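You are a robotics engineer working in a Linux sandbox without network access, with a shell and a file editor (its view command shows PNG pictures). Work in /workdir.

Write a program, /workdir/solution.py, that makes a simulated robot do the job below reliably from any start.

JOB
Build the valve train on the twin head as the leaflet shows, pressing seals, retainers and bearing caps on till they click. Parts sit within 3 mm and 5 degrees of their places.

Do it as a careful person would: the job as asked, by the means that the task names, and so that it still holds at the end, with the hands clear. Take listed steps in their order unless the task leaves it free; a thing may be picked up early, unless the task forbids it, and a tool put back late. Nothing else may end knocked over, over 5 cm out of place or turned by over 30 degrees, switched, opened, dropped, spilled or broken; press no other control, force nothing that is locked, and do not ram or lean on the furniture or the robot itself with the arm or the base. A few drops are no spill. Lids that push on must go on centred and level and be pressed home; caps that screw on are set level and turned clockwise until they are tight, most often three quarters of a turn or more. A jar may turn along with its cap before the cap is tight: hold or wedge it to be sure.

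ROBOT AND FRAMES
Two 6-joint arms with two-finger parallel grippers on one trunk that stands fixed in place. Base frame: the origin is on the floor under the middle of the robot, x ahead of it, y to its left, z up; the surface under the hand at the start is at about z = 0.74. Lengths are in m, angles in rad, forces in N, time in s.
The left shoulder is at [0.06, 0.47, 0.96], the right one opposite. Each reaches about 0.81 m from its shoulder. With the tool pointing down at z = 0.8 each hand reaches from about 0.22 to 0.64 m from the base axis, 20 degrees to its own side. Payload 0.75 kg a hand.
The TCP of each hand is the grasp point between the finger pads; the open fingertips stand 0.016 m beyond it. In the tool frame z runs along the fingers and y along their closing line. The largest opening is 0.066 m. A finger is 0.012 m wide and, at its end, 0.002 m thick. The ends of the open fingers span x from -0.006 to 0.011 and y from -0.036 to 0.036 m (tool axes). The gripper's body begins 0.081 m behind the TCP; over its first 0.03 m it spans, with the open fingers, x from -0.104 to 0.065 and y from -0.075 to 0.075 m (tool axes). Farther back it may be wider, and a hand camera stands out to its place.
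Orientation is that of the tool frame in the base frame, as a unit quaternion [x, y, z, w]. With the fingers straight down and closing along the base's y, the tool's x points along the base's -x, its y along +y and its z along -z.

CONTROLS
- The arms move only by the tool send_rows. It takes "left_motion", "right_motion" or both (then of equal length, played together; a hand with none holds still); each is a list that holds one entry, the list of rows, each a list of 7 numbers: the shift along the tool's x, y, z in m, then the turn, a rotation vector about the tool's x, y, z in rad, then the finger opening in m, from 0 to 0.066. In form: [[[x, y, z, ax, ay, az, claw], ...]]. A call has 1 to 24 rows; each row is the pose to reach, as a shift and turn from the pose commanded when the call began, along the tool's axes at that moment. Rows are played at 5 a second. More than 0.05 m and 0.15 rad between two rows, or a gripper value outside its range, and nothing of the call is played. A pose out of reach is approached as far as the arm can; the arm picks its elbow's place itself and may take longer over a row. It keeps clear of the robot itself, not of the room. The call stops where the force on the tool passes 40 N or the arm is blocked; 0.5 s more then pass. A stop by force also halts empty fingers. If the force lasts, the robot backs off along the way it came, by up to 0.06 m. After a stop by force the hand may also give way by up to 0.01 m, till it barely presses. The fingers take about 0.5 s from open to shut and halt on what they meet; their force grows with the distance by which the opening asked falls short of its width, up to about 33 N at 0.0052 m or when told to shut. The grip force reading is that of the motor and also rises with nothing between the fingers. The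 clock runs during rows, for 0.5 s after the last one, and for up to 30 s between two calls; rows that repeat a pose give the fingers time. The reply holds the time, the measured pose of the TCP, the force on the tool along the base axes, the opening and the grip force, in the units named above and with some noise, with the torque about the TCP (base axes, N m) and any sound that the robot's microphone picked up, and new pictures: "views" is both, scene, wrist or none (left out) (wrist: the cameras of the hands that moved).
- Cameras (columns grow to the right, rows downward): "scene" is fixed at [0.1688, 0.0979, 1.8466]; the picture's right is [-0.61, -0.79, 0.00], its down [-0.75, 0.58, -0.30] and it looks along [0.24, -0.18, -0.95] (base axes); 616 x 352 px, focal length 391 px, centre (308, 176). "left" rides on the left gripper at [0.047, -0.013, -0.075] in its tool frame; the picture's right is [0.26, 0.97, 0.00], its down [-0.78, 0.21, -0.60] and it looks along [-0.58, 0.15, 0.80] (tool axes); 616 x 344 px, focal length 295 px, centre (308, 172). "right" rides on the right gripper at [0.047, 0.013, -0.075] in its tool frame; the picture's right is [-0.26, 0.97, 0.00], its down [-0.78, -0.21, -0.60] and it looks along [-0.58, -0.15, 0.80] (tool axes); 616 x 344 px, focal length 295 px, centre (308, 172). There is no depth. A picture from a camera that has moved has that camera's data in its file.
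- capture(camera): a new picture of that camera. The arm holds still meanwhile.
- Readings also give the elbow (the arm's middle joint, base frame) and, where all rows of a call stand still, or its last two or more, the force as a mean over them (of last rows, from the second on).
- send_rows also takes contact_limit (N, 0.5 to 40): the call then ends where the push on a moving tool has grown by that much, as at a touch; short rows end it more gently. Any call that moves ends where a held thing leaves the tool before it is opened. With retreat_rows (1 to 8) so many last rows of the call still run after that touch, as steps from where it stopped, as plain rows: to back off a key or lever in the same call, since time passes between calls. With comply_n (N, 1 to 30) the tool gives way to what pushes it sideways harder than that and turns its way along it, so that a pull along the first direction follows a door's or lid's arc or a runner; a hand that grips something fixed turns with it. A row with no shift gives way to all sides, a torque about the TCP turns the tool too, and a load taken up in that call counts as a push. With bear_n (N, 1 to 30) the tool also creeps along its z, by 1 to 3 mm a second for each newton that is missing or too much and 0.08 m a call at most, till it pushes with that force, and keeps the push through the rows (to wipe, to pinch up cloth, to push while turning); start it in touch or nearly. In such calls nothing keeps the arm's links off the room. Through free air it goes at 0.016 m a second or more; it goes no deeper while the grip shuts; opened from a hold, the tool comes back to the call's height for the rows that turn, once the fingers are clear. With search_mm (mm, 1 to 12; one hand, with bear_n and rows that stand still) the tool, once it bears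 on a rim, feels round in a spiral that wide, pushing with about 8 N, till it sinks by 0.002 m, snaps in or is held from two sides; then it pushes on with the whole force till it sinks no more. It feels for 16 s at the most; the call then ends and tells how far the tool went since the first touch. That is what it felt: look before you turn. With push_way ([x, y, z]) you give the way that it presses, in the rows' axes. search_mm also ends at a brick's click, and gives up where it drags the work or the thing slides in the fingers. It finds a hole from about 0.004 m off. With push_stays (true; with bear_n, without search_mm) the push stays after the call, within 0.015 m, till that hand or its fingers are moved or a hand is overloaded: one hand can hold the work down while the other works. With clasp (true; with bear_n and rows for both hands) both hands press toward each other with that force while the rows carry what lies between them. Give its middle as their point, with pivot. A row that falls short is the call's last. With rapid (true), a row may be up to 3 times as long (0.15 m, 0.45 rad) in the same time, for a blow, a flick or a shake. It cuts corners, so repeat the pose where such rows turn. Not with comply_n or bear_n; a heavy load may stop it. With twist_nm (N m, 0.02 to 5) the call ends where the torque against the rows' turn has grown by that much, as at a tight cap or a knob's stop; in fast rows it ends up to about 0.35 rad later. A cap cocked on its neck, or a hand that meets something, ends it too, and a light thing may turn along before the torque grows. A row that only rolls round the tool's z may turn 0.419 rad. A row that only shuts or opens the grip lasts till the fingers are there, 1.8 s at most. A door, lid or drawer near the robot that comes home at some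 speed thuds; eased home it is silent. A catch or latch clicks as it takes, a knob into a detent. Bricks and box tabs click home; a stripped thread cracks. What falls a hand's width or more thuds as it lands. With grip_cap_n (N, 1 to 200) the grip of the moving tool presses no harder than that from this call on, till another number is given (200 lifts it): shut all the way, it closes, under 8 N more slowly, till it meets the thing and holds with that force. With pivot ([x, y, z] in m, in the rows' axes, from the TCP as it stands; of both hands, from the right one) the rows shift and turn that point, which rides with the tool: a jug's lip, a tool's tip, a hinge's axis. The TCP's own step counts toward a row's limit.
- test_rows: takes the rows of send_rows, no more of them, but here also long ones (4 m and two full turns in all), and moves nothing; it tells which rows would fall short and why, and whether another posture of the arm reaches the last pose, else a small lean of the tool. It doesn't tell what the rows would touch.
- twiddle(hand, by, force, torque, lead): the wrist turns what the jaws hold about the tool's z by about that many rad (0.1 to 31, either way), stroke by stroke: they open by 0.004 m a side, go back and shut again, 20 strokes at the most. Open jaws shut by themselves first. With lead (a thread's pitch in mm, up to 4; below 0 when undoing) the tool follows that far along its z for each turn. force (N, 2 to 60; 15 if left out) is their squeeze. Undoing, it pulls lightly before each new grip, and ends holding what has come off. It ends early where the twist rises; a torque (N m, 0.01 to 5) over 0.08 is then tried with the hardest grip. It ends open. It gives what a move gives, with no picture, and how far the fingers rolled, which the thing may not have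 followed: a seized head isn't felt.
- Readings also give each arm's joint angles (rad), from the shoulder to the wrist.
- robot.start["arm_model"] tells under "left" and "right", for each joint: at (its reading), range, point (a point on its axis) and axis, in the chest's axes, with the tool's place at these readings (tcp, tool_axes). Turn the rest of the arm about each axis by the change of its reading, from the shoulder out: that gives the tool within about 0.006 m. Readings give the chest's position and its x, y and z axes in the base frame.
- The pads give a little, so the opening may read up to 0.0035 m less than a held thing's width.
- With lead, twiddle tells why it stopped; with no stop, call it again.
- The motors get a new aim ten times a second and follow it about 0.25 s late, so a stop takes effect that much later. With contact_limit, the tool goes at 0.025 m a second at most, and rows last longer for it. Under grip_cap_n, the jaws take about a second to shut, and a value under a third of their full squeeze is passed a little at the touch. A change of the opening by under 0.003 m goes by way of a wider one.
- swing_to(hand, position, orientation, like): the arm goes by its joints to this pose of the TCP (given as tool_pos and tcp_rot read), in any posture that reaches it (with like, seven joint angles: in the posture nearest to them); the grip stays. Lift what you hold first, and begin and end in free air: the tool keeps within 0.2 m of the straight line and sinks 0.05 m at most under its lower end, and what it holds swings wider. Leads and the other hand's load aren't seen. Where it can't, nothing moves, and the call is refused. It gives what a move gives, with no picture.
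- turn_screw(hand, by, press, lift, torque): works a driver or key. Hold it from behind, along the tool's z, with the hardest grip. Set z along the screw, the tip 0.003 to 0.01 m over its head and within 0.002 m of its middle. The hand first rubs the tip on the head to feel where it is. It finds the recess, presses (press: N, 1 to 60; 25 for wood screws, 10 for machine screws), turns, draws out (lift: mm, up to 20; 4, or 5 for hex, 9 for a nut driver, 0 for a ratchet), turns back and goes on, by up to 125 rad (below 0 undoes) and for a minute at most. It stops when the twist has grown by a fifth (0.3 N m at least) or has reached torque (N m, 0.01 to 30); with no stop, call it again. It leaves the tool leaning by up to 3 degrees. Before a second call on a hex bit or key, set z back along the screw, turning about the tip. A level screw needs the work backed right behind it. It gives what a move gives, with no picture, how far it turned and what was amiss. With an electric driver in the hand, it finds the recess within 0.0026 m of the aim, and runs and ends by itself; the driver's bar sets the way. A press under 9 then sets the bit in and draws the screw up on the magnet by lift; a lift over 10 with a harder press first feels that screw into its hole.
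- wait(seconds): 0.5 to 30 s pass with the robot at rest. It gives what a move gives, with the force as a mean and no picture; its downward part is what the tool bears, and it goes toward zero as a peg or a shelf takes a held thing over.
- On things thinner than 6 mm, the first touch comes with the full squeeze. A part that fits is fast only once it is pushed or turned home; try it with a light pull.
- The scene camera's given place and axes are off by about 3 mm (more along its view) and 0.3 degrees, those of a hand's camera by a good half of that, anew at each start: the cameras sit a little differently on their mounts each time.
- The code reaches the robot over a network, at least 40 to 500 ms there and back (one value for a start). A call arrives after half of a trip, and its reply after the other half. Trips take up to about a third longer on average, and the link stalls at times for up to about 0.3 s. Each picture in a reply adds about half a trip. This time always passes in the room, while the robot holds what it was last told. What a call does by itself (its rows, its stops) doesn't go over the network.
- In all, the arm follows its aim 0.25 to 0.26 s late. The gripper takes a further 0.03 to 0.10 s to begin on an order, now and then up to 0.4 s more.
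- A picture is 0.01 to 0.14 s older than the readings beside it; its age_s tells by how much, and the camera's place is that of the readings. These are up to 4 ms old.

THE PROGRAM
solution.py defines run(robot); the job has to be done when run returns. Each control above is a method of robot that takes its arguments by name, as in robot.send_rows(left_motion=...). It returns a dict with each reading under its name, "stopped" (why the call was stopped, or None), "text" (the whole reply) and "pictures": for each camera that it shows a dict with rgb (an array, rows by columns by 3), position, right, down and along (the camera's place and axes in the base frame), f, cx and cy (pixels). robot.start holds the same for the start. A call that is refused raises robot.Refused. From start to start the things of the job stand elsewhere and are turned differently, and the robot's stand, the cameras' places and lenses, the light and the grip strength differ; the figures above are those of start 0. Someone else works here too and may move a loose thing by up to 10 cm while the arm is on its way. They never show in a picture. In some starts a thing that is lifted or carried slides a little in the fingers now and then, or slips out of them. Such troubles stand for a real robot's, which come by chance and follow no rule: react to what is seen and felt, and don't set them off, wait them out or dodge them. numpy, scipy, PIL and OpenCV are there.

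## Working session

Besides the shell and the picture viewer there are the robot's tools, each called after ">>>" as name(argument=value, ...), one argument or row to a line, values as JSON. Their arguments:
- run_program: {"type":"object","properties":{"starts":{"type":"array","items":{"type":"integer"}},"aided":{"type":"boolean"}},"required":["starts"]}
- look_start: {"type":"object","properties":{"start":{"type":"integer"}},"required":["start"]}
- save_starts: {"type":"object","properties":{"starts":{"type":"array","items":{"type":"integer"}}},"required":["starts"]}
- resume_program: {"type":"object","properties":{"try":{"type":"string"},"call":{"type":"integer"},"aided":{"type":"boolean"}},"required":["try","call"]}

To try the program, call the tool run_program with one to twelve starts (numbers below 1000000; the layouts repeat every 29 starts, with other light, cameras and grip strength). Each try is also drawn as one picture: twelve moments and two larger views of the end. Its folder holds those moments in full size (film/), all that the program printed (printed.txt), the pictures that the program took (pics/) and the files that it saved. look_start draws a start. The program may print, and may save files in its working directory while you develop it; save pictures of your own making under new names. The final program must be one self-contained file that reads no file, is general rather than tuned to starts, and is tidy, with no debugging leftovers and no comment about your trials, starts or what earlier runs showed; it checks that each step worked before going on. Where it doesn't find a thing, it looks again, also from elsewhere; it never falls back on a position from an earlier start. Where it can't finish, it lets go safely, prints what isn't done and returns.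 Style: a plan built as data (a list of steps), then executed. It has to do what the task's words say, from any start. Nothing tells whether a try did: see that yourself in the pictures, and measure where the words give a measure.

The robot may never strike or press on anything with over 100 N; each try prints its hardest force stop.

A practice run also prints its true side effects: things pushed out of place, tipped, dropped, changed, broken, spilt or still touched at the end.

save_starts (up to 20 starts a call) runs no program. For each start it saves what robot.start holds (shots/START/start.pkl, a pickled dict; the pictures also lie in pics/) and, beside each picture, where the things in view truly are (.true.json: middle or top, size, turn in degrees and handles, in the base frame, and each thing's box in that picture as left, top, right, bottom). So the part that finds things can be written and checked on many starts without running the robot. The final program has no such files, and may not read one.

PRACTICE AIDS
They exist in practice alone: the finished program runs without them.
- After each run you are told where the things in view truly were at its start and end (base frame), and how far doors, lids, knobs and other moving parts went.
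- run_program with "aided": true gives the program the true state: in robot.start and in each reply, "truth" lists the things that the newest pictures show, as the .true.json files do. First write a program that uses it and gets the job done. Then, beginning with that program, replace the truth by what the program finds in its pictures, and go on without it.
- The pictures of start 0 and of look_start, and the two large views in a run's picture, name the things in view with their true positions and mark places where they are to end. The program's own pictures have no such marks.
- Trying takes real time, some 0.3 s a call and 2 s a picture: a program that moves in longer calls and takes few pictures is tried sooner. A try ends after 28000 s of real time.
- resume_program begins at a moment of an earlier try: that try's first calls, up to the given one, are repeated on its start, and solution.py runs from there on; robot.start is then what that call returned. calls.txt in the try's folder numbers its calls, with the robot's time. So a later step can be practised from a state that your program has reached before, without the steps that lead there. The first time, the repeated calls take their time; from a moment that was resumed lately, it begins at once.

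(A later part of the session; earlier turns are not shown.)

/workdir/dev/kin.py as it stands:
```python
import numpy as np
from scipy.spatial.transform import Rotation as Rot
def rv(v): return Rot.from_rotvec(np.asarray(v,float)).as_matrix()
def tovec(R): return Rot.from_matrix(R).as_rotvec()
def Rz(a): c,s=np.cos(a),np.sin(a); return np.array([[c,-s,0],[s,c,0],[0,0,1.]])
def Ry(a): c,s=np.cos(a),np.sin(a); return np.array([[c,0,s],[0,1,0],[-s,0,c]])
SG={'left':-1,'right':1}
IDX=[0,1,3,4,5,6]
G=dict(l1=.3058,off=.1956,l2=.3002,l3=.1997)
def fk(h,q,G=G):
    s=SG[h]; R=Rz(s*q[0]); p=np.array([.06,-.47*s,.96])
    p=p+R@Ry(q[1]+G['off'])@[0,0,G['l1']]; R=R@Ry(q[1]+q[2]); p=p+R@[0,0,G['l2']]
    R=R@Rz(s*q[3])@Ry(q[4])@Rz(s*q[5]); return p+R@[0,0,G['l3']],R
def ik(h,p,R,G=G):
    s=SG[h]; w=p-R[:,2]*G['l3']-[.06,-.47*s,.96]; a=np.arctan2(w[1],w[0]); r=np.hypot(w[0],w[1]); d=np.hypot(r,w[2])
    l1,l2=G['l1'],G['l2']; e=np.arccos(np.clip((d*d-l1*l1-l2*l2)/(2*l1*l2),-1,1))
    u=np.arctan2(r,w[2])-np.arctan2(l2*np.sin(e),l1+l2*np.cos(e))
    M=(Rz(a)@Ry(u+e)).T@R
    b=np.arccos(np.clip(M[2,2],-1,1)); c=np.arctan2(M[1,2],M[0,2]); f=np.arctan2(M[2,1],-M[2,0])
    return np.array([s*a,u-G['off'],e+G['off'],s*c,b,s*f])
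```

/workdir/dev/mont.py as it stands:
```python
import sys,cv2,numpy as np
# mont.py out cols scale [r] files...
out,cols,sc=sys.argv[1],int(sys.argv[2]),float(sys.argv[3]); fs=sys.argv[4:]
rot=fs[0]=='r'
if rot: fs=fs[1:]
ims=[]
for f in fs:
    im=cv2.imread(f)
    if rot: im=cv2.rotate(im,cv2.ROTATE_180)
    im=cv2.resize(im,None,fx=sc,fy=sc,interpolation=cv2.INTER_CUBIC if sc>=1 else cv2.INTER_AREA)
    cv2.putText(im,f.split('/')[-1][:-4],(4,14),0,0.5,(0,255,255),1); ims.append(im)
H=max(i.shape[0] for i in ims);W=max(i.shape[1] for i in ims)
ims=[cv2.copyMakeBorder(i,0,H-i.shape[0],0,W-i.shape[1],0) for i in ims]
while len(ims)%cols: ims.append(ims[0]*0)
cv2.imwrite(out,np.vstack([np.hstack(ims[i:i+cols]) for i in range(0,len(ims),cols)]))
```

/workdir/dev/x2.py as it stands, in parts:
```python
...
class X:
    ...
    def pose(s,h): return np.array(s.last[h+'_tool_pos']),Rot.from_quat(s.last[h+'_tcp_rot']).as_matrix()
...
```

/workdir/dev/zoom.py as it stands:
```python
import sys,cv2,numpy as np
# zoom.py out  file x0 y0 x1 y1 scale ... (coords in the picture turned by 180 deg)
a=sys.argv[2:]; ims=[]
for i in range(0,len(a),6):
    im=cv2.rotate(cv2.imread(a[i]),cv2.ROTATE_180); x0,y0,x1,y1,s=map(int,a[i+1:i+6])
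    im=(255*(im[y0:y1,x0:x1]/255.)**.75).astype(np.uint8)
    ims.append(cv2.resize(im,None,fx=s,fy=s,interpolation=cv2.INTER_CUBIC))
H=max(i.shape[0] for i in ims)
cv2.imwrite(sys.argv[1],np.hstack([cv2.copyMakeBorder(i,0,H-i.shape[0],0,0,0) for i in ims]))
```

View /workdir/v/a.png

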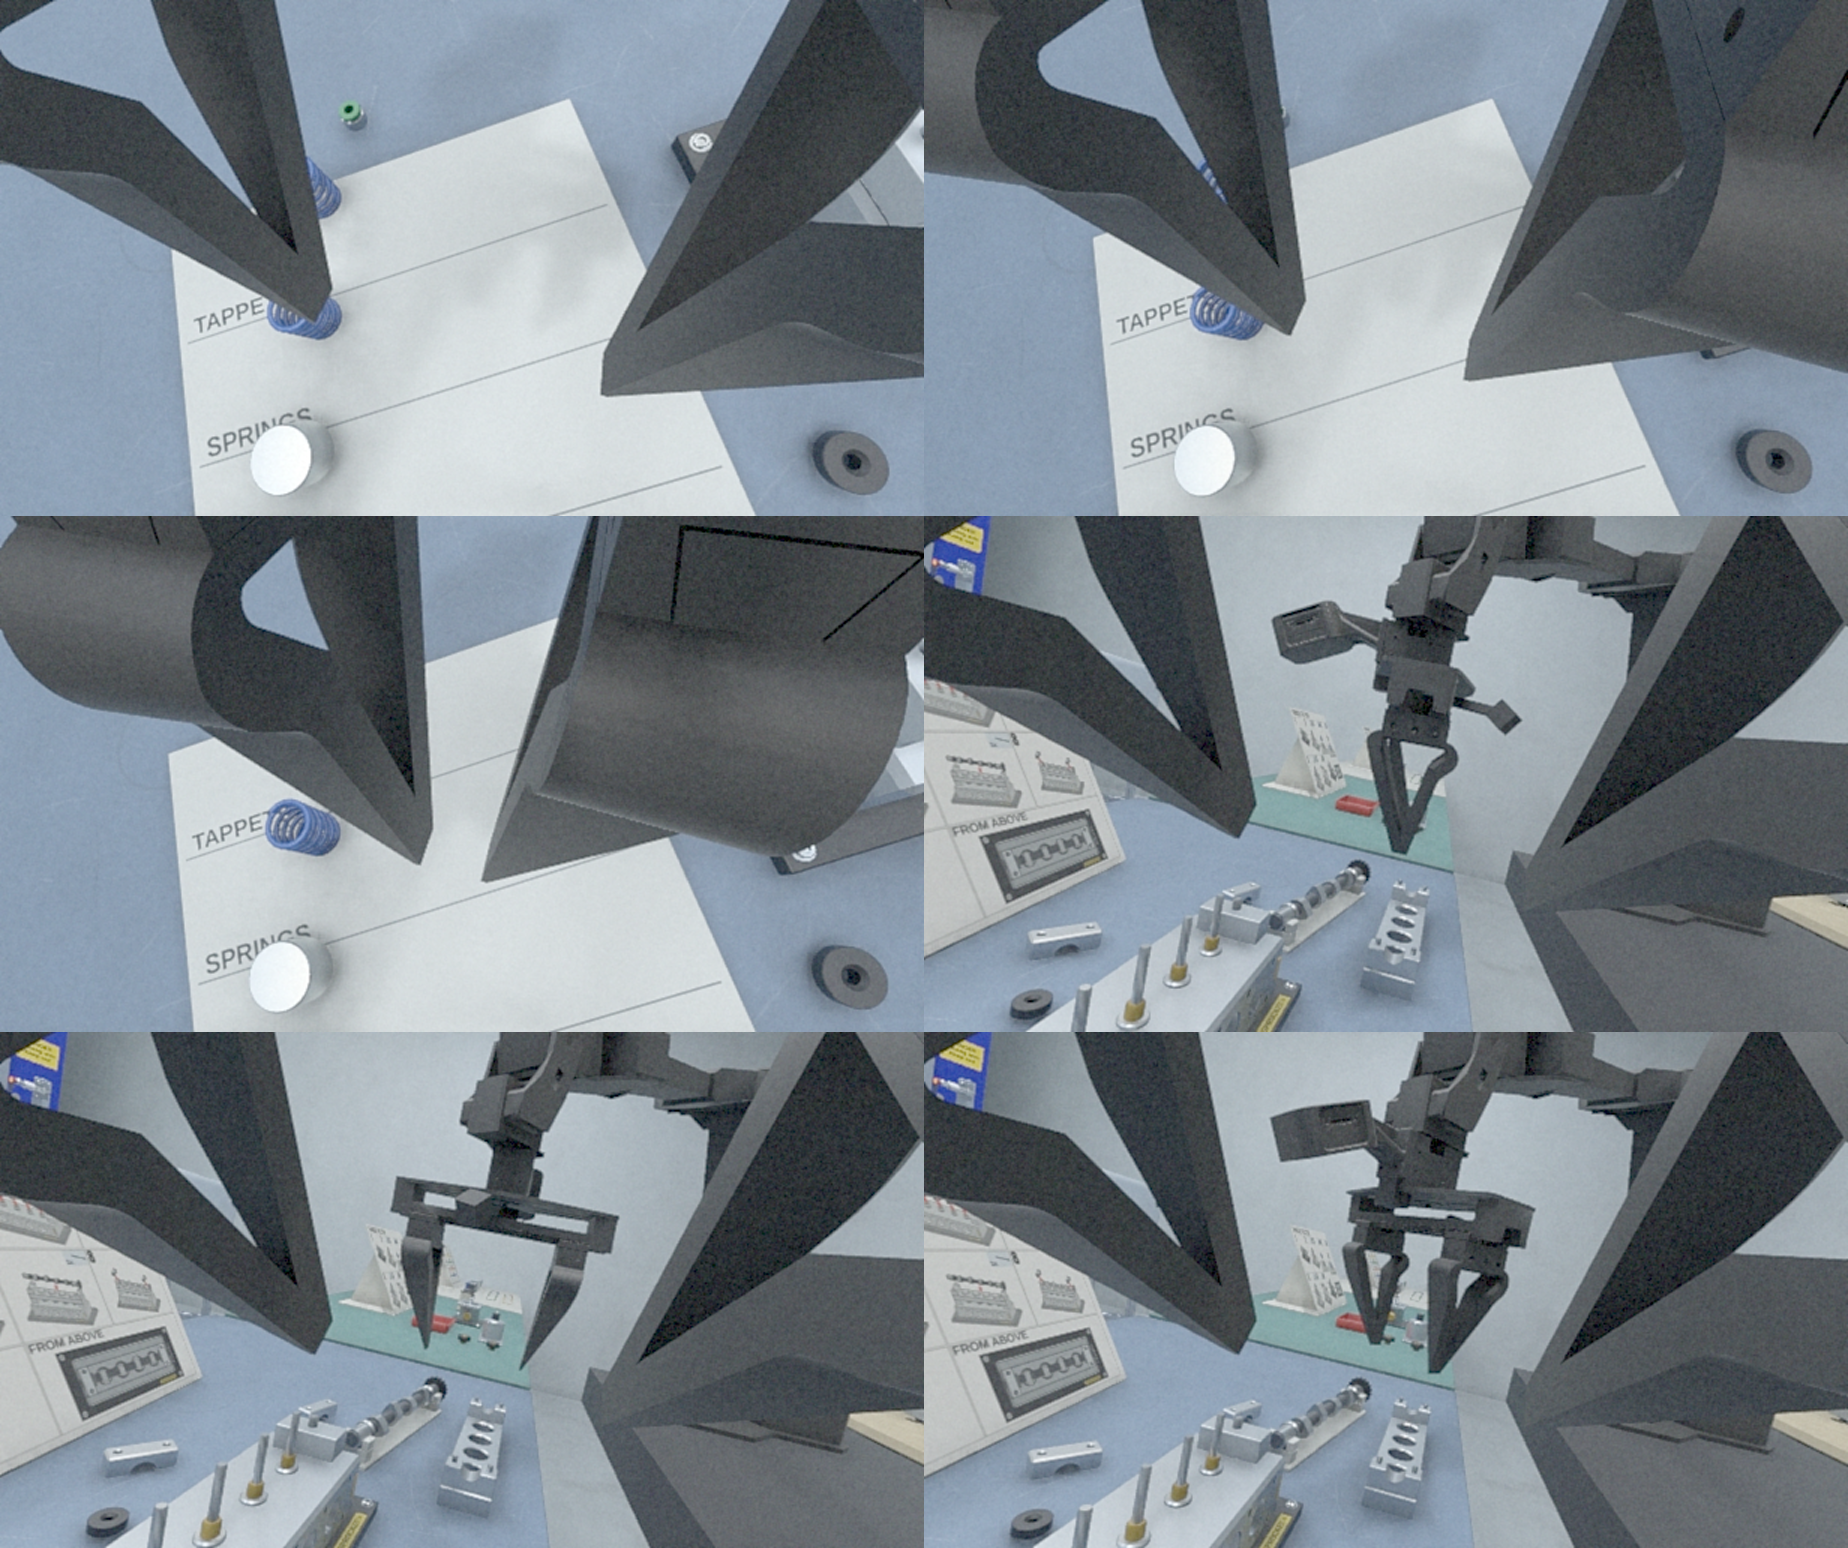

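```bash
cd /workdir
P=runs/007_start0/pics; python3 dev/zoom.py v/a.png $P/013_left.png 220 20 410 240 4 $P/015_left.png 250 20 430 240 4; python3 - <<'EOF'
import cv2,numpy as np,pickle
L=pickle.load(open('/workdir/runs/007_start0/log.pkl','rb'))
for t,r,c in L:
    if t=='hand': print({k:v for k,v in r['pictures']['left'].items() if k!='rgb'},c['right'][0])
im=cv2.imread('/workdir/v/a.png'); cv2.imwrite('/workdir/v/a.png',(255*(im/255.)**.6).astype(np.uint8))
def g(im,s=6): return cv2.resize((255*(im[::-1,::-1,::-1]/255.)**.5).astype(np.uint8)[150:280,180:450],None,fx=s,fy=s,interpolation=cv2.INTER_CUBIC)
G=[g(r['pictures']['left']['rgb'],4) for t,r,c in L if t=='gap']
cv2.imwrite('/workdir/v/b.png',np.vstack([G[0],G[4]]))
EOF
```

```text
{'position': array([0.3448, 0.1918, 0.9892]), 'right': array([ 0.9637,  0.1601, -0.2137]), 'down': array([ 0.2199, -0.0217,  0.9752]), 'along': array([ 0.1515, -0.9869, -0.056 ]), 'f': 295.4, 'cx': 308.0, 'cy': 172.0, 'age_s': 0.036} [ 0.36 -0.12  0.93]
{'position': array([0.3452, 0.1914, 0.9894]), 'right': array([ 0.9639,  0.1606, -0.2128]), 'down': array([ 0.2188, -0.0204,  0.9755]), 'along': array([ 0.1523, -0.9869, -0.0547]), 'f': 295.4, 'cx': 308.0, 'cy': 172.0, 'age_s': 0.018} [ 0.36 -0.12  0.93]
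{'position': array([0.3457, 0.1907, 0.99  ]), 'right': array([ 0.9641,  0.1606, -0.2115]), 'down': array([ 0.2173, -0.0194,  0.9759]), 'along': array([ 0.1527, -0.9868, -0.0537]), 'f': 295.4, 'cx': 308.0, 'cy': 172.0, 'age_s': 0.041} [ 0.36 -0.12  0.93]
```

View /workdir/v/a.png

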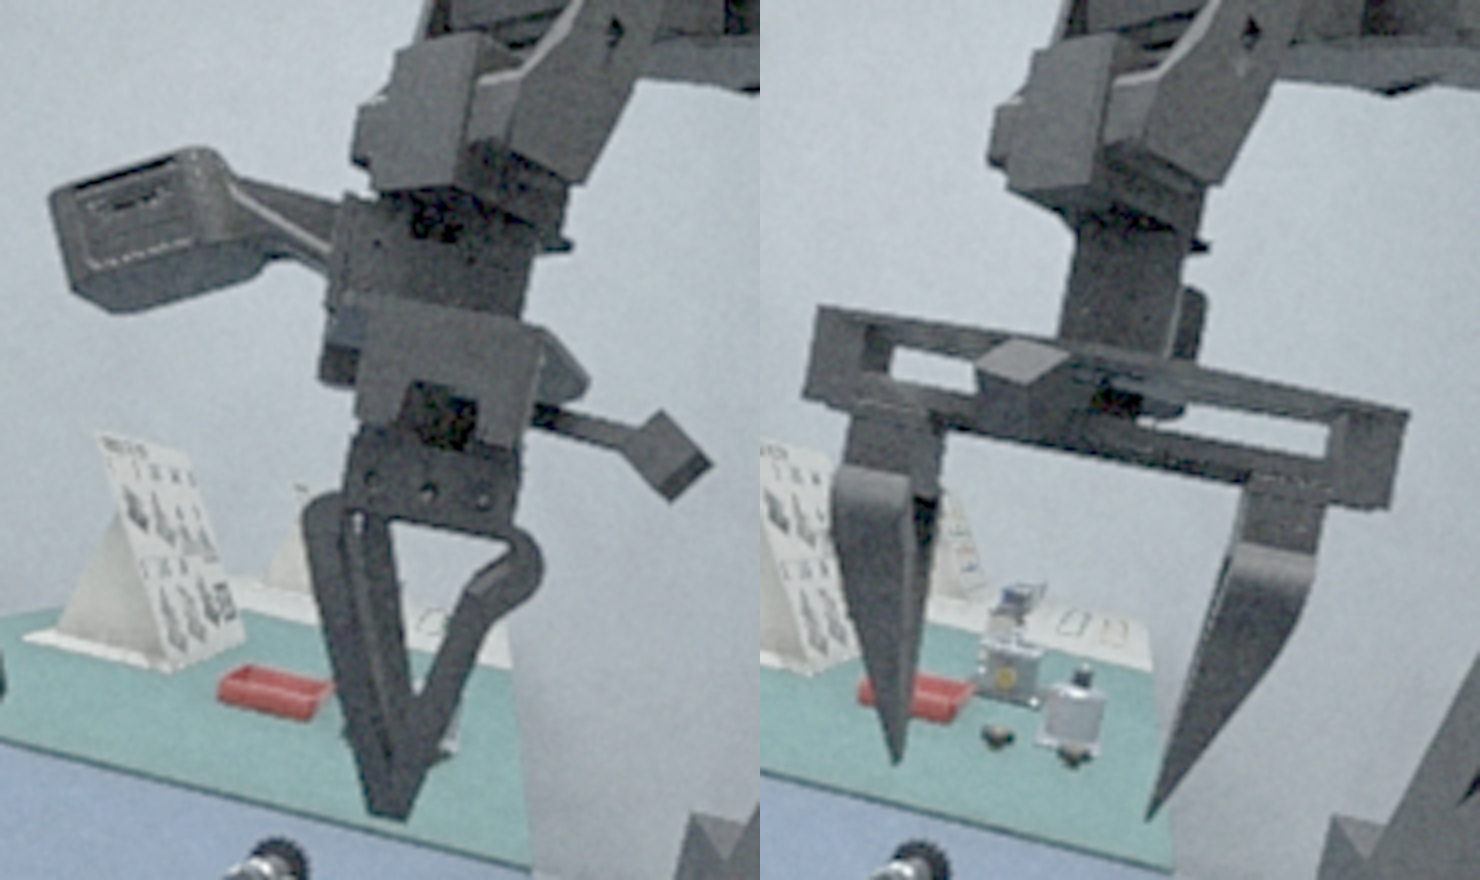

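View /workdir/v/b.png

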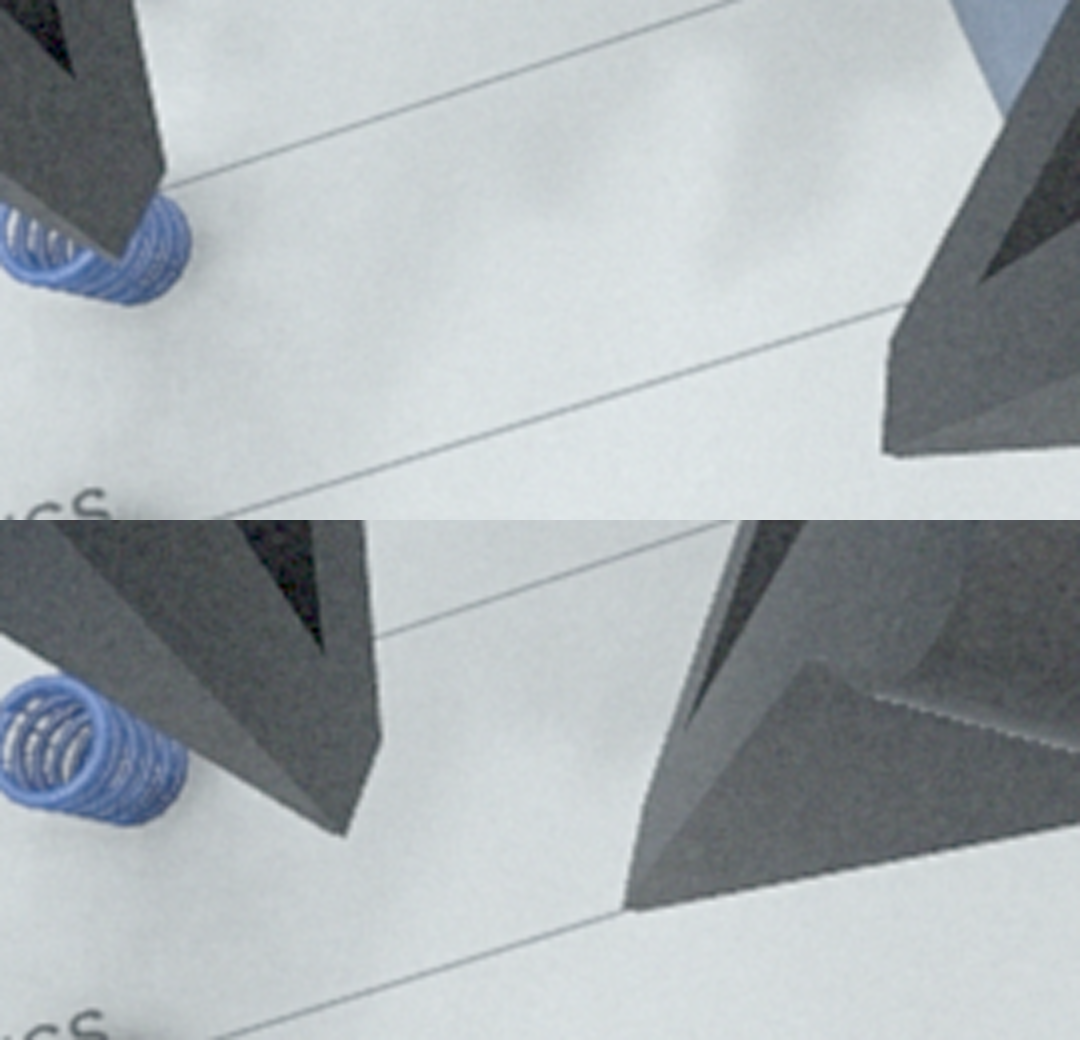

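```bash
cd /workdir; P=runs/007_start0/pics; python3 dev/mont.py v/a.png 3 1 r $P/0{23,26,27,29,30,32,33,35,36,38,39,40}_right.png
```

```text
(no output)
```

View /workdir/v/a.png

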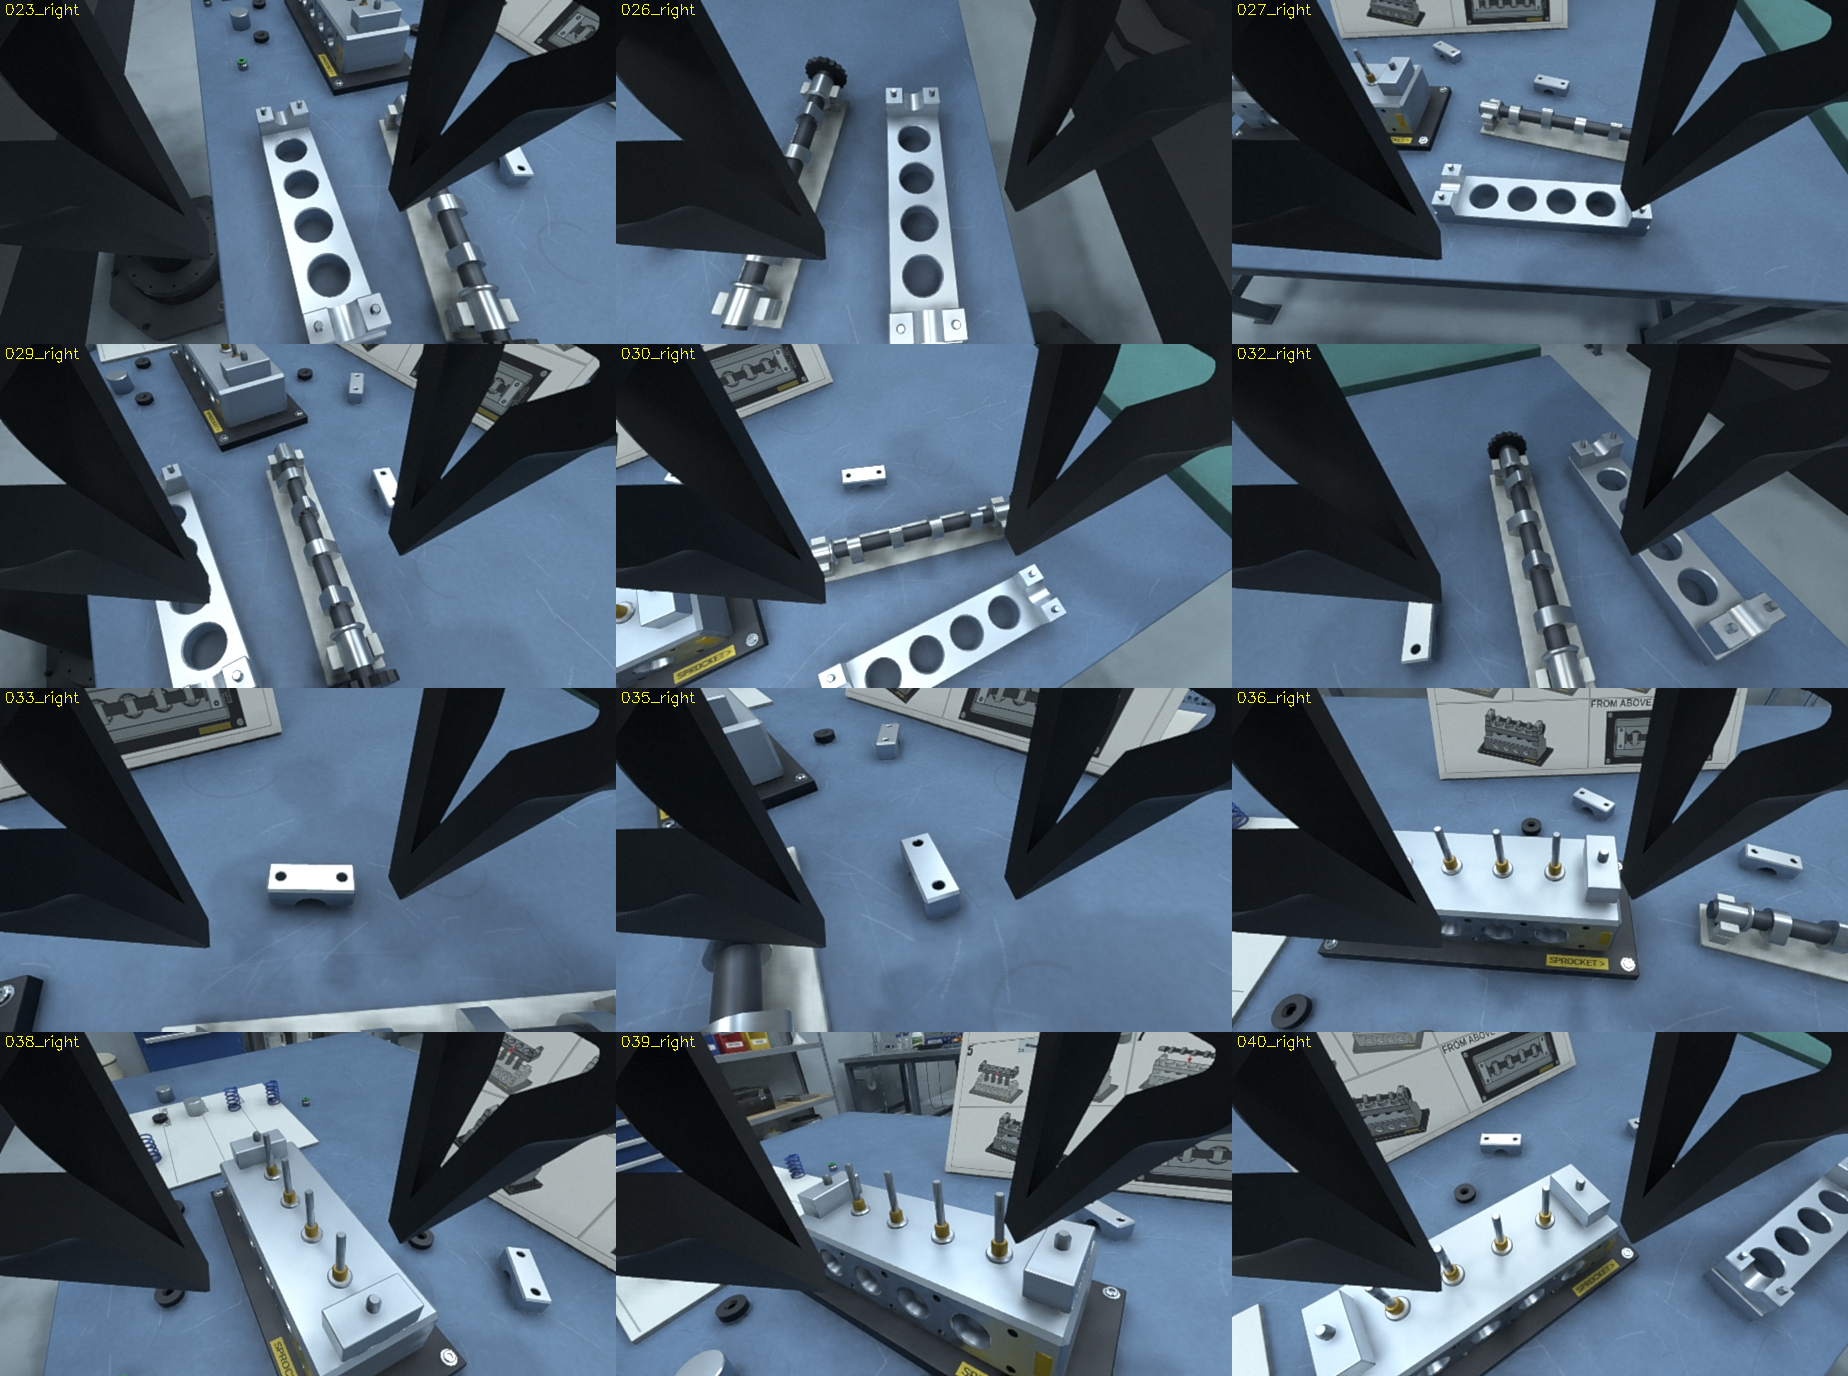

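```bash
mkdir -p /workdir/src && cd /workdir && cat > src/a_base.py <<'EOF'
import math

import cv2
import numpy as np
from scipy.optimize import least_squares
from scipy.spatial.transform import Rotation

cv2.setNumThreads(1)
MM = 1e-3
DEG = math.pi / 180
EX, EY, EZ = np.eye(3)
HANDS = ("left", "right")


# ---------------------------------------------------------------- geometry

def turn(vector):
    return cv2.Rodrigues(np.asarray(vector, float).reshape(3, 1))[0]


def turn_of(matrix):
    return Rotation.from_matrix(matrix).as_rotvec()


def about_z(angle):
    c, s = math.cos(angle), math.sin(angle)
    return np.array([[c, -s, 0], [s, c, 0], [0, 0, 1.0]])


def about_y(angle):
    c, s = math.cos(angle), math.sin(angle)
    return np.array([[c, 0, s], [0, 1, 0], [-s, 0, c]])


def norm(vector):
    return float(np.linalg.norm(vector))


def unit(vector):
    return np.asarray(vector, float) / (np.linalg.norm(vector, axis=-1, keepdims=True) + 1e-12)


def wrap(angle):
    return (angle + math.pi) % (2 * math.pi) - math.pi


def turn_between(a, b):
    """The shortest turn that takes the direction a to the direction b."""
    axis = np.cross(a, b)
    if norm(axis) < 1e-9:
        axis = np.cross(a, EX if abs(a[0]) < 0.9 else EY) * 1e-9
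    return turn(axis / norm(axis) * math.atan2(norm(axis), np.dot(a, b)))


def angle_between(a, b):
    return math.atan2(norm(np.cross(a, b)), np.dot(a, b))


class Pose:
    """A place and a turn; a @ b chains poses, a(points) maps points."""

    def __init__(self, p=(0, 0, 0), r=None):
        self.p = np.array(p, float)
        self.r = np.eye(3) if r is None else np.array(r, float)

    def __matmul__(self, other):
        return Pose(self.p + self.r @ other.p, self.r @ other.r)

    def __call__(self, points):
        return np.asarray(points) @ self.r.T + self.p

    @property
    def inv(self):
        return Pose(-self.p @ self.r, self.r.T)

    @property
    def yaw(self):
        return math.atan2(self.r[1, 0], self.r[0, 0])

    def shifted(self, shift):
        return Pose(self.p + shift, self.r)

    def nudged(self, step, pivot=None):
        """Shifted by step[:3] and turned by step[3:] about the pivot, in outer axes."""
        pivot = self.p if pivot is None else pivot
        r = turn(step[3:])
        return Pose(pivot + r @ (self.p - pivot) + step[:3], r @ self.r)

    def step_from(self, other):
        return np.r_[self.p - other.p, turn_of(self.r @ other.r.T)]


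def level(x, y, z, yaw=0.0):
    return Pose((x, y, z), about_z(yaw))
EOF
cat > src/b_edges.py <<'EOF'


# ---------------------------------------------------------------- wire models

class Shape:
    """Sample points along a thing's edges, and the solids that hide them. Given in mm."""

    def __init__(self, spacing=2.0):
        self.spacing = spacing
        self.points, self.tangents = np.zeros((0, 3)), np.zeros((0, 3))
        self.boxes, self.rods, self.flanks = [], [], []

    def _add(self, points, tangents):
        self.points = np.vstack([self.points, points * MM])
        self.tangents = np.vstack([self.tangents, unit(tangents)])

    def _along(self, a, b):
        n = max(2, int(round(norm(b - a) / self.spacing)))
        return a + np.outer((np.arange(n) + 0.5) / n, b - a)

    def line(self, a, b):
        a, b = np.array(a, float), np.array(b, float)
        points = self._along(a, b)
        self._add(points, np.tile(b - a, (len(points), 1)))

    def rectangle(self, x0, x1, y0, y1, z):
        corners = [(x0, y0, z), (x1, y0, z), (x1, y1, z), (x0, y1, z)]
        for i in range(4):
            self.line(corners[i - 1], corners[i])

    def ring(self, centre, radius, axes=(EX, EY), arc=(0, 360)):
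        n = max(10, int(round(radius * (arc[1] - arc[0]) * DEG / self.spacing * 1.3)))
        a = (arc[0] + (np.arange(n) + 0.5) / n * (arc[1] - arc[0]))[:, None] * DEG
        u, v = axes
        self._add(np.array(centre) + radius * (np.cos(a) * u + np.sin(a) * v), np.cos(a) * v - np.sin(a) * u)

    def box(self, x0, x1, y0, y1, z0, z1, edges=""):
        """A solid block; edges names those that show: t(op), b(ottom), u(pright)."""
        self.boxes.append(np.sort([[x0, y0, z0], [x1, y1, z1]], axis=0) * MM)
        if "t" in edges:
            self.rectangle(x0, x1, y0, y1, z1)
        if "b" in edges:
            self.rectangle(x0, x1, y0, y1, z0)
        if "u" in edges:
            for x in (x0, x1):
                for y in (y0, y1):
                    self.line((x, y, z0), (x, y, z1))

    def rod(self, a, b, radius, edges="s"):
        """A solid cylinder; edges names those that show: s(ides), its ends a and b."""
        a, b = np.array(a, float), np.array(b, float)
        axis = unit(b - a)
        self.rods.append(np.r_[a * MM, axis, norm(b - a) * MM, radius * MM])
        u = unit(np.cross(EY, axis))
        for name, end in (("a", a), ("b", b)):
            if name in edges:
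                self.ring(end, radius, (u, np.cross(axis, u)))
        if "s" in edges:
            self.flanks.append((self._along(a, b) * MM, axis, radius * MM))

    def outline(self, eye):
        """Edge points and their directions as seen from eye, in the shape's own frame."""
        points, tangents = [self.points], [self.tangents]
        for spine, axis, radius in self.flanks:
            across = eye - spine[0] - axis * np.dot(eye - spine[0], axis)
            far = norm(across)
            if far > 1.5 * radius:
                toward, aside = across / far * radius ** 2 / far, np.cross(axis, across / far)
                aside = aside * radius * math.sqrt(1 - (radius / far) ** 2)
                points += [spine + toward + aside, spine + toward - aside]
                tangents += [np.tile(axis, (2 * len(spine), 1))]
        return np.vstack(points), np.vstack(tangents)

    def hides(self, points, eye, grow=-0.35 * MM):
        """Which points (own frame) lie behind or in one of the solids."""
        way = eye - points
        hidden = np.zeros(len(points), bool)
        if self.boxes:
            boxes = np.array(self.boxes)
            inverse = 1 / np.where(abs(way) < 1e-9, 1e-9, way)
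            t0 = (boxes[:, None, 0] - grow - points) * inverse
            t1 = (boxes[:, None, 1] + grow - points) * inverse
            enter, leave = np.minimum(t0, t1).max(2), np.maximum(t0, t1).min(2)
            hidden |= (np.maximum(enter, 0) < np.minimum(leave, 1)).any(0)
        if self.rods:
            rods = np.array(self.rods)
            axis, length, radius = rods[:, 3:6], rods[:, 6:7], rods[:, 7:8] + grow
            offset = points - rods[:, None, :3]
            h, dh = np.einsum("kni,ki->kn", offset, axis), axis @ way.T
            dh = np.where(abs(dh) < 1e-9, 1e-9, dh)
            a = (way ** 2).sum(1) - dh ** 2 + 1e-12
            b = np.einsum("kni,ni->kn", offset, way) - h * dh
            square = b * b - a * ((offset ** 2).sum(2) - h * h - radius ** 2)
            root = np.sqrt(np.maximum(square, 0))
            t0, t1 = (-grow - h) / dh, (length + grow - h) / dh
            enter = np.maximum(np.maximum((-b - root) / a, np.minimum(t0, t1)), 0)
            leave = np.minimum(np.minimum((root - b) / a, np.maximum(t0, t1)), 1)
            hidden |= ((square > 0) & (enter < leave)).any(0)
        return hidden


# ---------------------------------------------------------------- pictures

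class View:
    """A picture with its camera's pose (x right, y down, z along)."""

    def __init__(self, picture):
        self.rgb = np.asarray(picture["rgb"], np.float32)
        self.f = float(picture["f"])
        self.centre = np.array([picture["cx"] - 0.5, picture["cy"] - 0.5])
        u, _, v = np.linalg.svd(np.array([picture["right"], picture["down"], picture["along"]], float).T)
        self.told = Pose(picture["position"], u @ v)
        self.pose = self.told
        self.covered = np.zeros(self.rgb.shape[:2], np.uint8)
        self._slopes = None

    def project(self, points):
        local = (np.asarray(points) - self.pose.p) @ self.pose.r
        depth = np.maximum(local[..., 2:], 1e-3)
        return local[..., :2] / depth * self.f + self.centre

    def depth(self, points):
        return (np.asarray(points) - self.pose.p) @ self.pose.r[:, 2]

    def ray(self, pixels):
        flat = (np.asarray(pixels, float) - self.centre) / self.f
        return np.concatenate([flat, np.ones(flat.shape[:-1] + (1,))], -1) @ self.pose.r.T

    def at_height(self, pixels, z):
        rays = self.ray(pixels)
        return self.pose.p + rays * (z - self.pose.p[2]) / np.minimum(rays[..., 2:], -1e-3)

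    def open_at(self, pixels, margin=2):
        """Which pixels lie in the picture and are not behind a finger."""
        h, w = self.covered.shape
        u, v = np.moveaxis(np.rint(np.clip(pixels, -1, 1e4)).astype(int), -1, 0)
        inside = (u >= margin) & (v >= margin) & (u < w - margin) & (v < h - margin)
        return inside & (self.covered[np.clip(v, 0, h - 1), np.clip(u, 0, w - 1)] == 0)

    def shows(self, points, margin=2):
        return self.open_at(self.project(points), margin) & (self.depth(points) > 0.02)

    def sample(self, image, pixels):
        pixels = np.asarray(pixels, np.float32)
        flat = pixels.reshape(-1, pixels.shape[-2], 2)
        found = cv2.remap(image, flat[..., 0], flat[..., 1], cv2.INTER_LINEAR, borderMode=cv2.BORDER_REPLICATE)
        return found.reshape(pixels.shape[:-1] + image.shape[2:])

    def colour(self, points):
        return self.sample(self.rgb, self.project(points))

    @property
    def slopes(self):
        if self._slopes is None:
            self._slopes = slopes_of(self.rgb)
        return self._slopes


def slopes_of(image):
    smooth = cv2.GaussianBlur(image, (0, 0), 0.7)
    return [cv2.Scharr(smooth, cv2.CV_32F, dx, 1 - dx) / 32 for dx in (1, 0)]


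def edge_profiles(view, pixels, normals, reach, slopes=None):
    """How strong an edge lies across each normal, at whole pixels from -reach to reach."""
    spots = pixels[:, None] + np.arange(-reach, reach + 1)[:, None] * normals[:, None]
    gx, gy = (view.sample(s, spots).reshape(len(pixels), 2 * reach + 1, -1) for s in slopes or view.slopes)
    nx, ny = normals[:, 0, None, None], normals[:, 1, None, None]
    across = np.sqrt(((gx * nx + gy * ny) ** 2).mean(2))
    along = np.sqrt(((gy * nx - gx * ny) ** 2).mean(2))
    return across, (along < 0.55 * across + 0.5) & view.open_at(spots, 1)


def find_edges(view, pixels, normals, reach, slopes=None, keep=3):
    """The few strongest edges along each normal: their offsets (px) and strengths (0 to 1)."""
    strength, valid = edge_profiles(view, pixels, normals, reach + 1, slopes)
    before, here, after = strength[:, :-2], strength[:, 1:-1], strength[:, 2:]
    peaks = np.where((here >= before) & (here > after) & valid[:, 1:-1] & (here > 2.5), here, 0)
    offsets = np.arange(-reach, reach + 1) + 0.5 * (after - before) / np.maximum(2 * here - before - after, 1e-3)
    best = np.argsort(-peaks, 1)[:, :keep]
    peaks = np.take_along_axis(peaks, best, 1)
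    weights = np.minimum(peaks / 12, 1) * np.sqrt(peaks / (peaks[:, :1] + 1e-6))
    return np.where(peaks > 0, np.take_along_axis(offsets, best, 1), 99), weights


def visible_edges(view, bodies, blockers=()):
    """The edge points of the bodies (shape, pose) that the view shows, with their normals in it."""
    eye = view.pose.p
    points, tangents = [], []
    for shape, pose in bodies:
        p, t = shape.outline(pose.inv(eye))
        points.append(pose(p))
        tangents.append(t @ pose.r.T)
    points, tangents = np.vstack(points), np.vstack(tangents)
    keep = view.shows(points, 3)
    points, tangents = points[keep], tangents[keep]
    for group, grow in ((bodies, -0.35 * MM), (blockers, 1.2 * MM)):
        for shape, pose in group:
            back = pose.inv
            keep = ~shape.hides(back(points), back(eye), grow)
            points, tangents = points[keep], tangents[keep]
    pixels = view.project(points)
    ahead = view.project(points + 0.1 * MM * tangents) - pixels
    normals = unit(ahead)[:, ::-1] * (1, -1)
    heading = np.rint(np.arctan2(normals[:, 1], normals[:, 0]) * 4 / math.pi) % 4
    cells = np.floor(pixels / 2.5) @ (4, 4000) + heading
    keep = np.unique(cells, return_index=True)[1]
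    return points[keep], pixels[keep], normals[keep]


def edge_jacobian(view, points, normals, pivot):
    """Pixels along each normal for a shift of the points and a turn about the pivot."""
    local = (points - view.pose.p) @ view.pose.r
    slope = np.c_[normals, -(normals * local[:, :2]).sum(1) / local[:, 2]] * (view.f / local[:, 2:])
    slope = slope @ view.pose.r.T
    return np.c_[slope, np.cross(points - pivot, slope)]


def spread(shift, tilt, spin=None, height=None):
    """The weight matrix of a guess that is good to so many mm and degrees."""
    sigma = np.r_[np.array([shift, shift, shift if height is None else height]) * MM,
                  np.array([tilt, tilt, tilt if spin is None else spin]) * DEG]
    return np.diag(sigma ** -2.0)


class Fit:
    """Where a thing's edges fit best, how well, and how sure that is."""

    def __init__(self, pose, share=0.0, count=0, weight=None, cost=0.0):
        self.pose, self.share, self.count, self.cost = pose, share, count, cost
        self.weight = np.zeros((6, 6)) if weight is None else weight


def fit_edges(views, shapes, guess, prior, reaches=(6, 3, 2), blockers=(), anchor=None, slopes=None):
    """Moves a rigid group of shapes (shape, pose in the group) till its edges lie on the views' edges."""
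    pose, anchor = guess, anchor or guess
    result = Fit(pose)
    for reach in reaches:
        rows, offsets, strengths = [], [], []
        for view in views:
            points, pixels, normals = visible_edges(view, [(s, pose @ p) for s, p in shapes], blockers)
            if len(points):
                found, strength = find_edges(view, pixels, normals, reach, slopes)
                rows.append(edge_jacobian(view, points, normals, pose.p))
                offsets.append(found)
                strengths.append(strength)
        if sum(map(len, rows)) < 6:
            return Fit(pose)
        rows, offsets, strengths = np.vstack(rows), np.vstack(offsets), np.vstack(strengths)
        drift, step = pose.step_from(anchor), np.zeros(6)
        for scale in np.geomspace(0.7 * reach, max(0.5, 0.15 * reach), 6):
            miss = offsets - (rows @ step)[:, None]
            votes = strengths * np.exp(-0.5 * (miss / scale) ** 2)
            votes /= (votes.sum(1, keepdims=True) + 0.15) * max(scale, 0.8) ** 2
            weight = rows.T @ (rows * votes.sum(1)[:, None])
            step += np.linalg.solve(weight + prior, rows.T @ (votes * miss).sum(1) - prior @ (drift + step))
        miss = offsets - (rows @ step)[:, None]
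        hits = (np.minimum(2 * strengths, 1) * np.exp(-0.5 * (miss / 0.8) ** 2)).max(1)
        pose = pose.nudged(step)
        result = Fit(pose, hits.mean(), hits.sum(), weight, (drift + step) @ prior @ (drift + step))
    return result
EOF
cat > dev/geo.py <<'EOF'
import sys,glob,pickle,json
src=''.join(open(f).read() for f in sorted(glob.glob('/workdir/src/[ab]_*.py'))); exec(src)
sys.path.insert(0,'/workdir/dev'); import kin
np.set_printoptions(precision=2,suppress=True,linewidth=180)
def darkmask(v):
    g=cv2.GaussianBlur(v.rgb.max(2),(0,0),1.5); return g
def draw(v,bodies,blockers=(),s=3,box=None,col=(0,0,255),im=None):
    if im is None: im=cv2.resize((255*(v.rgb[...,::-1]/255)**.8).astype(np.uint8),None,fx=s,fy=s,interpolation=cv2.INTER_CUBIC)
    p,u,n=visible_edges(v,bodies,blockers)
    for a in u: cv2.circle(im,tuple(np.rint(((a+.5)*s-.5)*4).astype(int)),4,col,-1,cv2.LINE_AA,2)
    if box=='auto':
        lo=np.maximum(u.min(0)-8,0).astype(int)*s; hi=(u.max(0)+8).astype(int)*s; im=im[lo[1]:hi[1],lo[0]:hi[0]]
    return im
def tile(ims,cols,fn,rot=True):
    H=max(i.shape[0] for i in ims);W=max(i.shape[1] for i in ims)
    ims=[cv2.copyMakeBorder(np.ascontiguousarray(i[::-1,::-1]) if rot else i,0,H-i.shape[0],0,W-i.shape[1],0) for i in ims]
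    while len(ims)%cols: ims.append(ims[0]*0)
    cv2.imwrite(fn,np.vstack([np.hstack(ims[i:i+cols]) for i in range(0,len(ims),cols)]))
EOF
cat > dev/finger.py <<'EOF'
exec(open('/workdir/dev/geo.py').read())
L=pickle.load(open('/workdir/runs/007_start0/log.pkl','rb'))
S=[r for t,r,c in L if t=='gap']
def tcam(r,h):
    v=View(r['pictures'][h]); T=Pose(r[h+'_tool_pos'],Rotation.from_quat(r[h+'_tcp_rot']).as_matrix()); return T.inv@v.told
for h in HANDS:
    C=[tcam(r,h) for t,r,c in L if h in r.get('pictures',{}) and h+'_tool_pos' in r]
    print(h,np.mean([c.p for c in C],0)*1e3,np.std([c.p for c in C],0)*1e3); print(np.array2string(np.mean([c.r for c in C],0).T,precision=4), np.array2string(Rotation.from_matrix([c.r for c in C]).mean().as_rotvec(),precision=4))
v=View(S[0]['pictures']['left']); v.pose=tcam(S[0],'left')
def px(u,w,s=4,x0=180,y0=150): return np.array([615.5-x0-(u+.5)/s,343.5-y0-(w+.5)/s])
def tri(name,a,b,g=(66,24)):
    # same point on finger at two gaps
    def f(x):
        return np.r_[tuple(v.project(np.array([x[0],sg*(x[1]+gg/2),x[2]])*MM)-p for p,gg in ((a,g[0]),(b,g[1])))]
    r=least_squares(f,[0,0,10]); print(name,r.x,r.fun)
sg=1
tri('L far',px(165,172),px(382,219)); tri('L near',px(118,261),px(346,317)); tri('L notch',px(76,79),px(323,132))
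sg=-1
tri('R far',px(890,342),px(643,286)); tri('R near',px(882,451),px(622,388)); tri('R notch',px(982,284),px(687,213))
EOF
python3 dev/finger.py
```

```text
left [ 46.71 -12.29 -75.24] [0.08 0.14 0.08]
[[ 0.2563  0.9666 -0.    ]
 [-0.7757  0.2056 -0.5967]
 [-0.5767  0.1529  0.8025]] [-0.5438 -0.4184  1.264 ]
right [ 46.88  12.31 -75.9 ] [0.25 0.33 0.13]
[[-0.2554  0.9668  0.0005]
 [-0.7758 -0.2046 -0.5968]
 [-0.577  -0.1528  0.8024]] [-0.4481 -0.5827  1.7584]
L far [-2.04  0.5  16.89] [-0.11  0.46  0.1  -0.44]
L near [ 7.86  0.31 16.45] [-0.02  0.07  0.02 -0.07]
L notch [0.38 2.99 0.49] [-0.06  0.28  0.06 -0.27]
R far [-1.78 -0.6  16.93] [ 0.05 -0.22 -0.05  0.23]
R near [ 7.65 -0.5  17.21] [ 0.05 -0.19 -0.05  0.19]
R notch [ 1.11  1.55 -0.61] [-0.13  0.57  0.13 -0.59]
```

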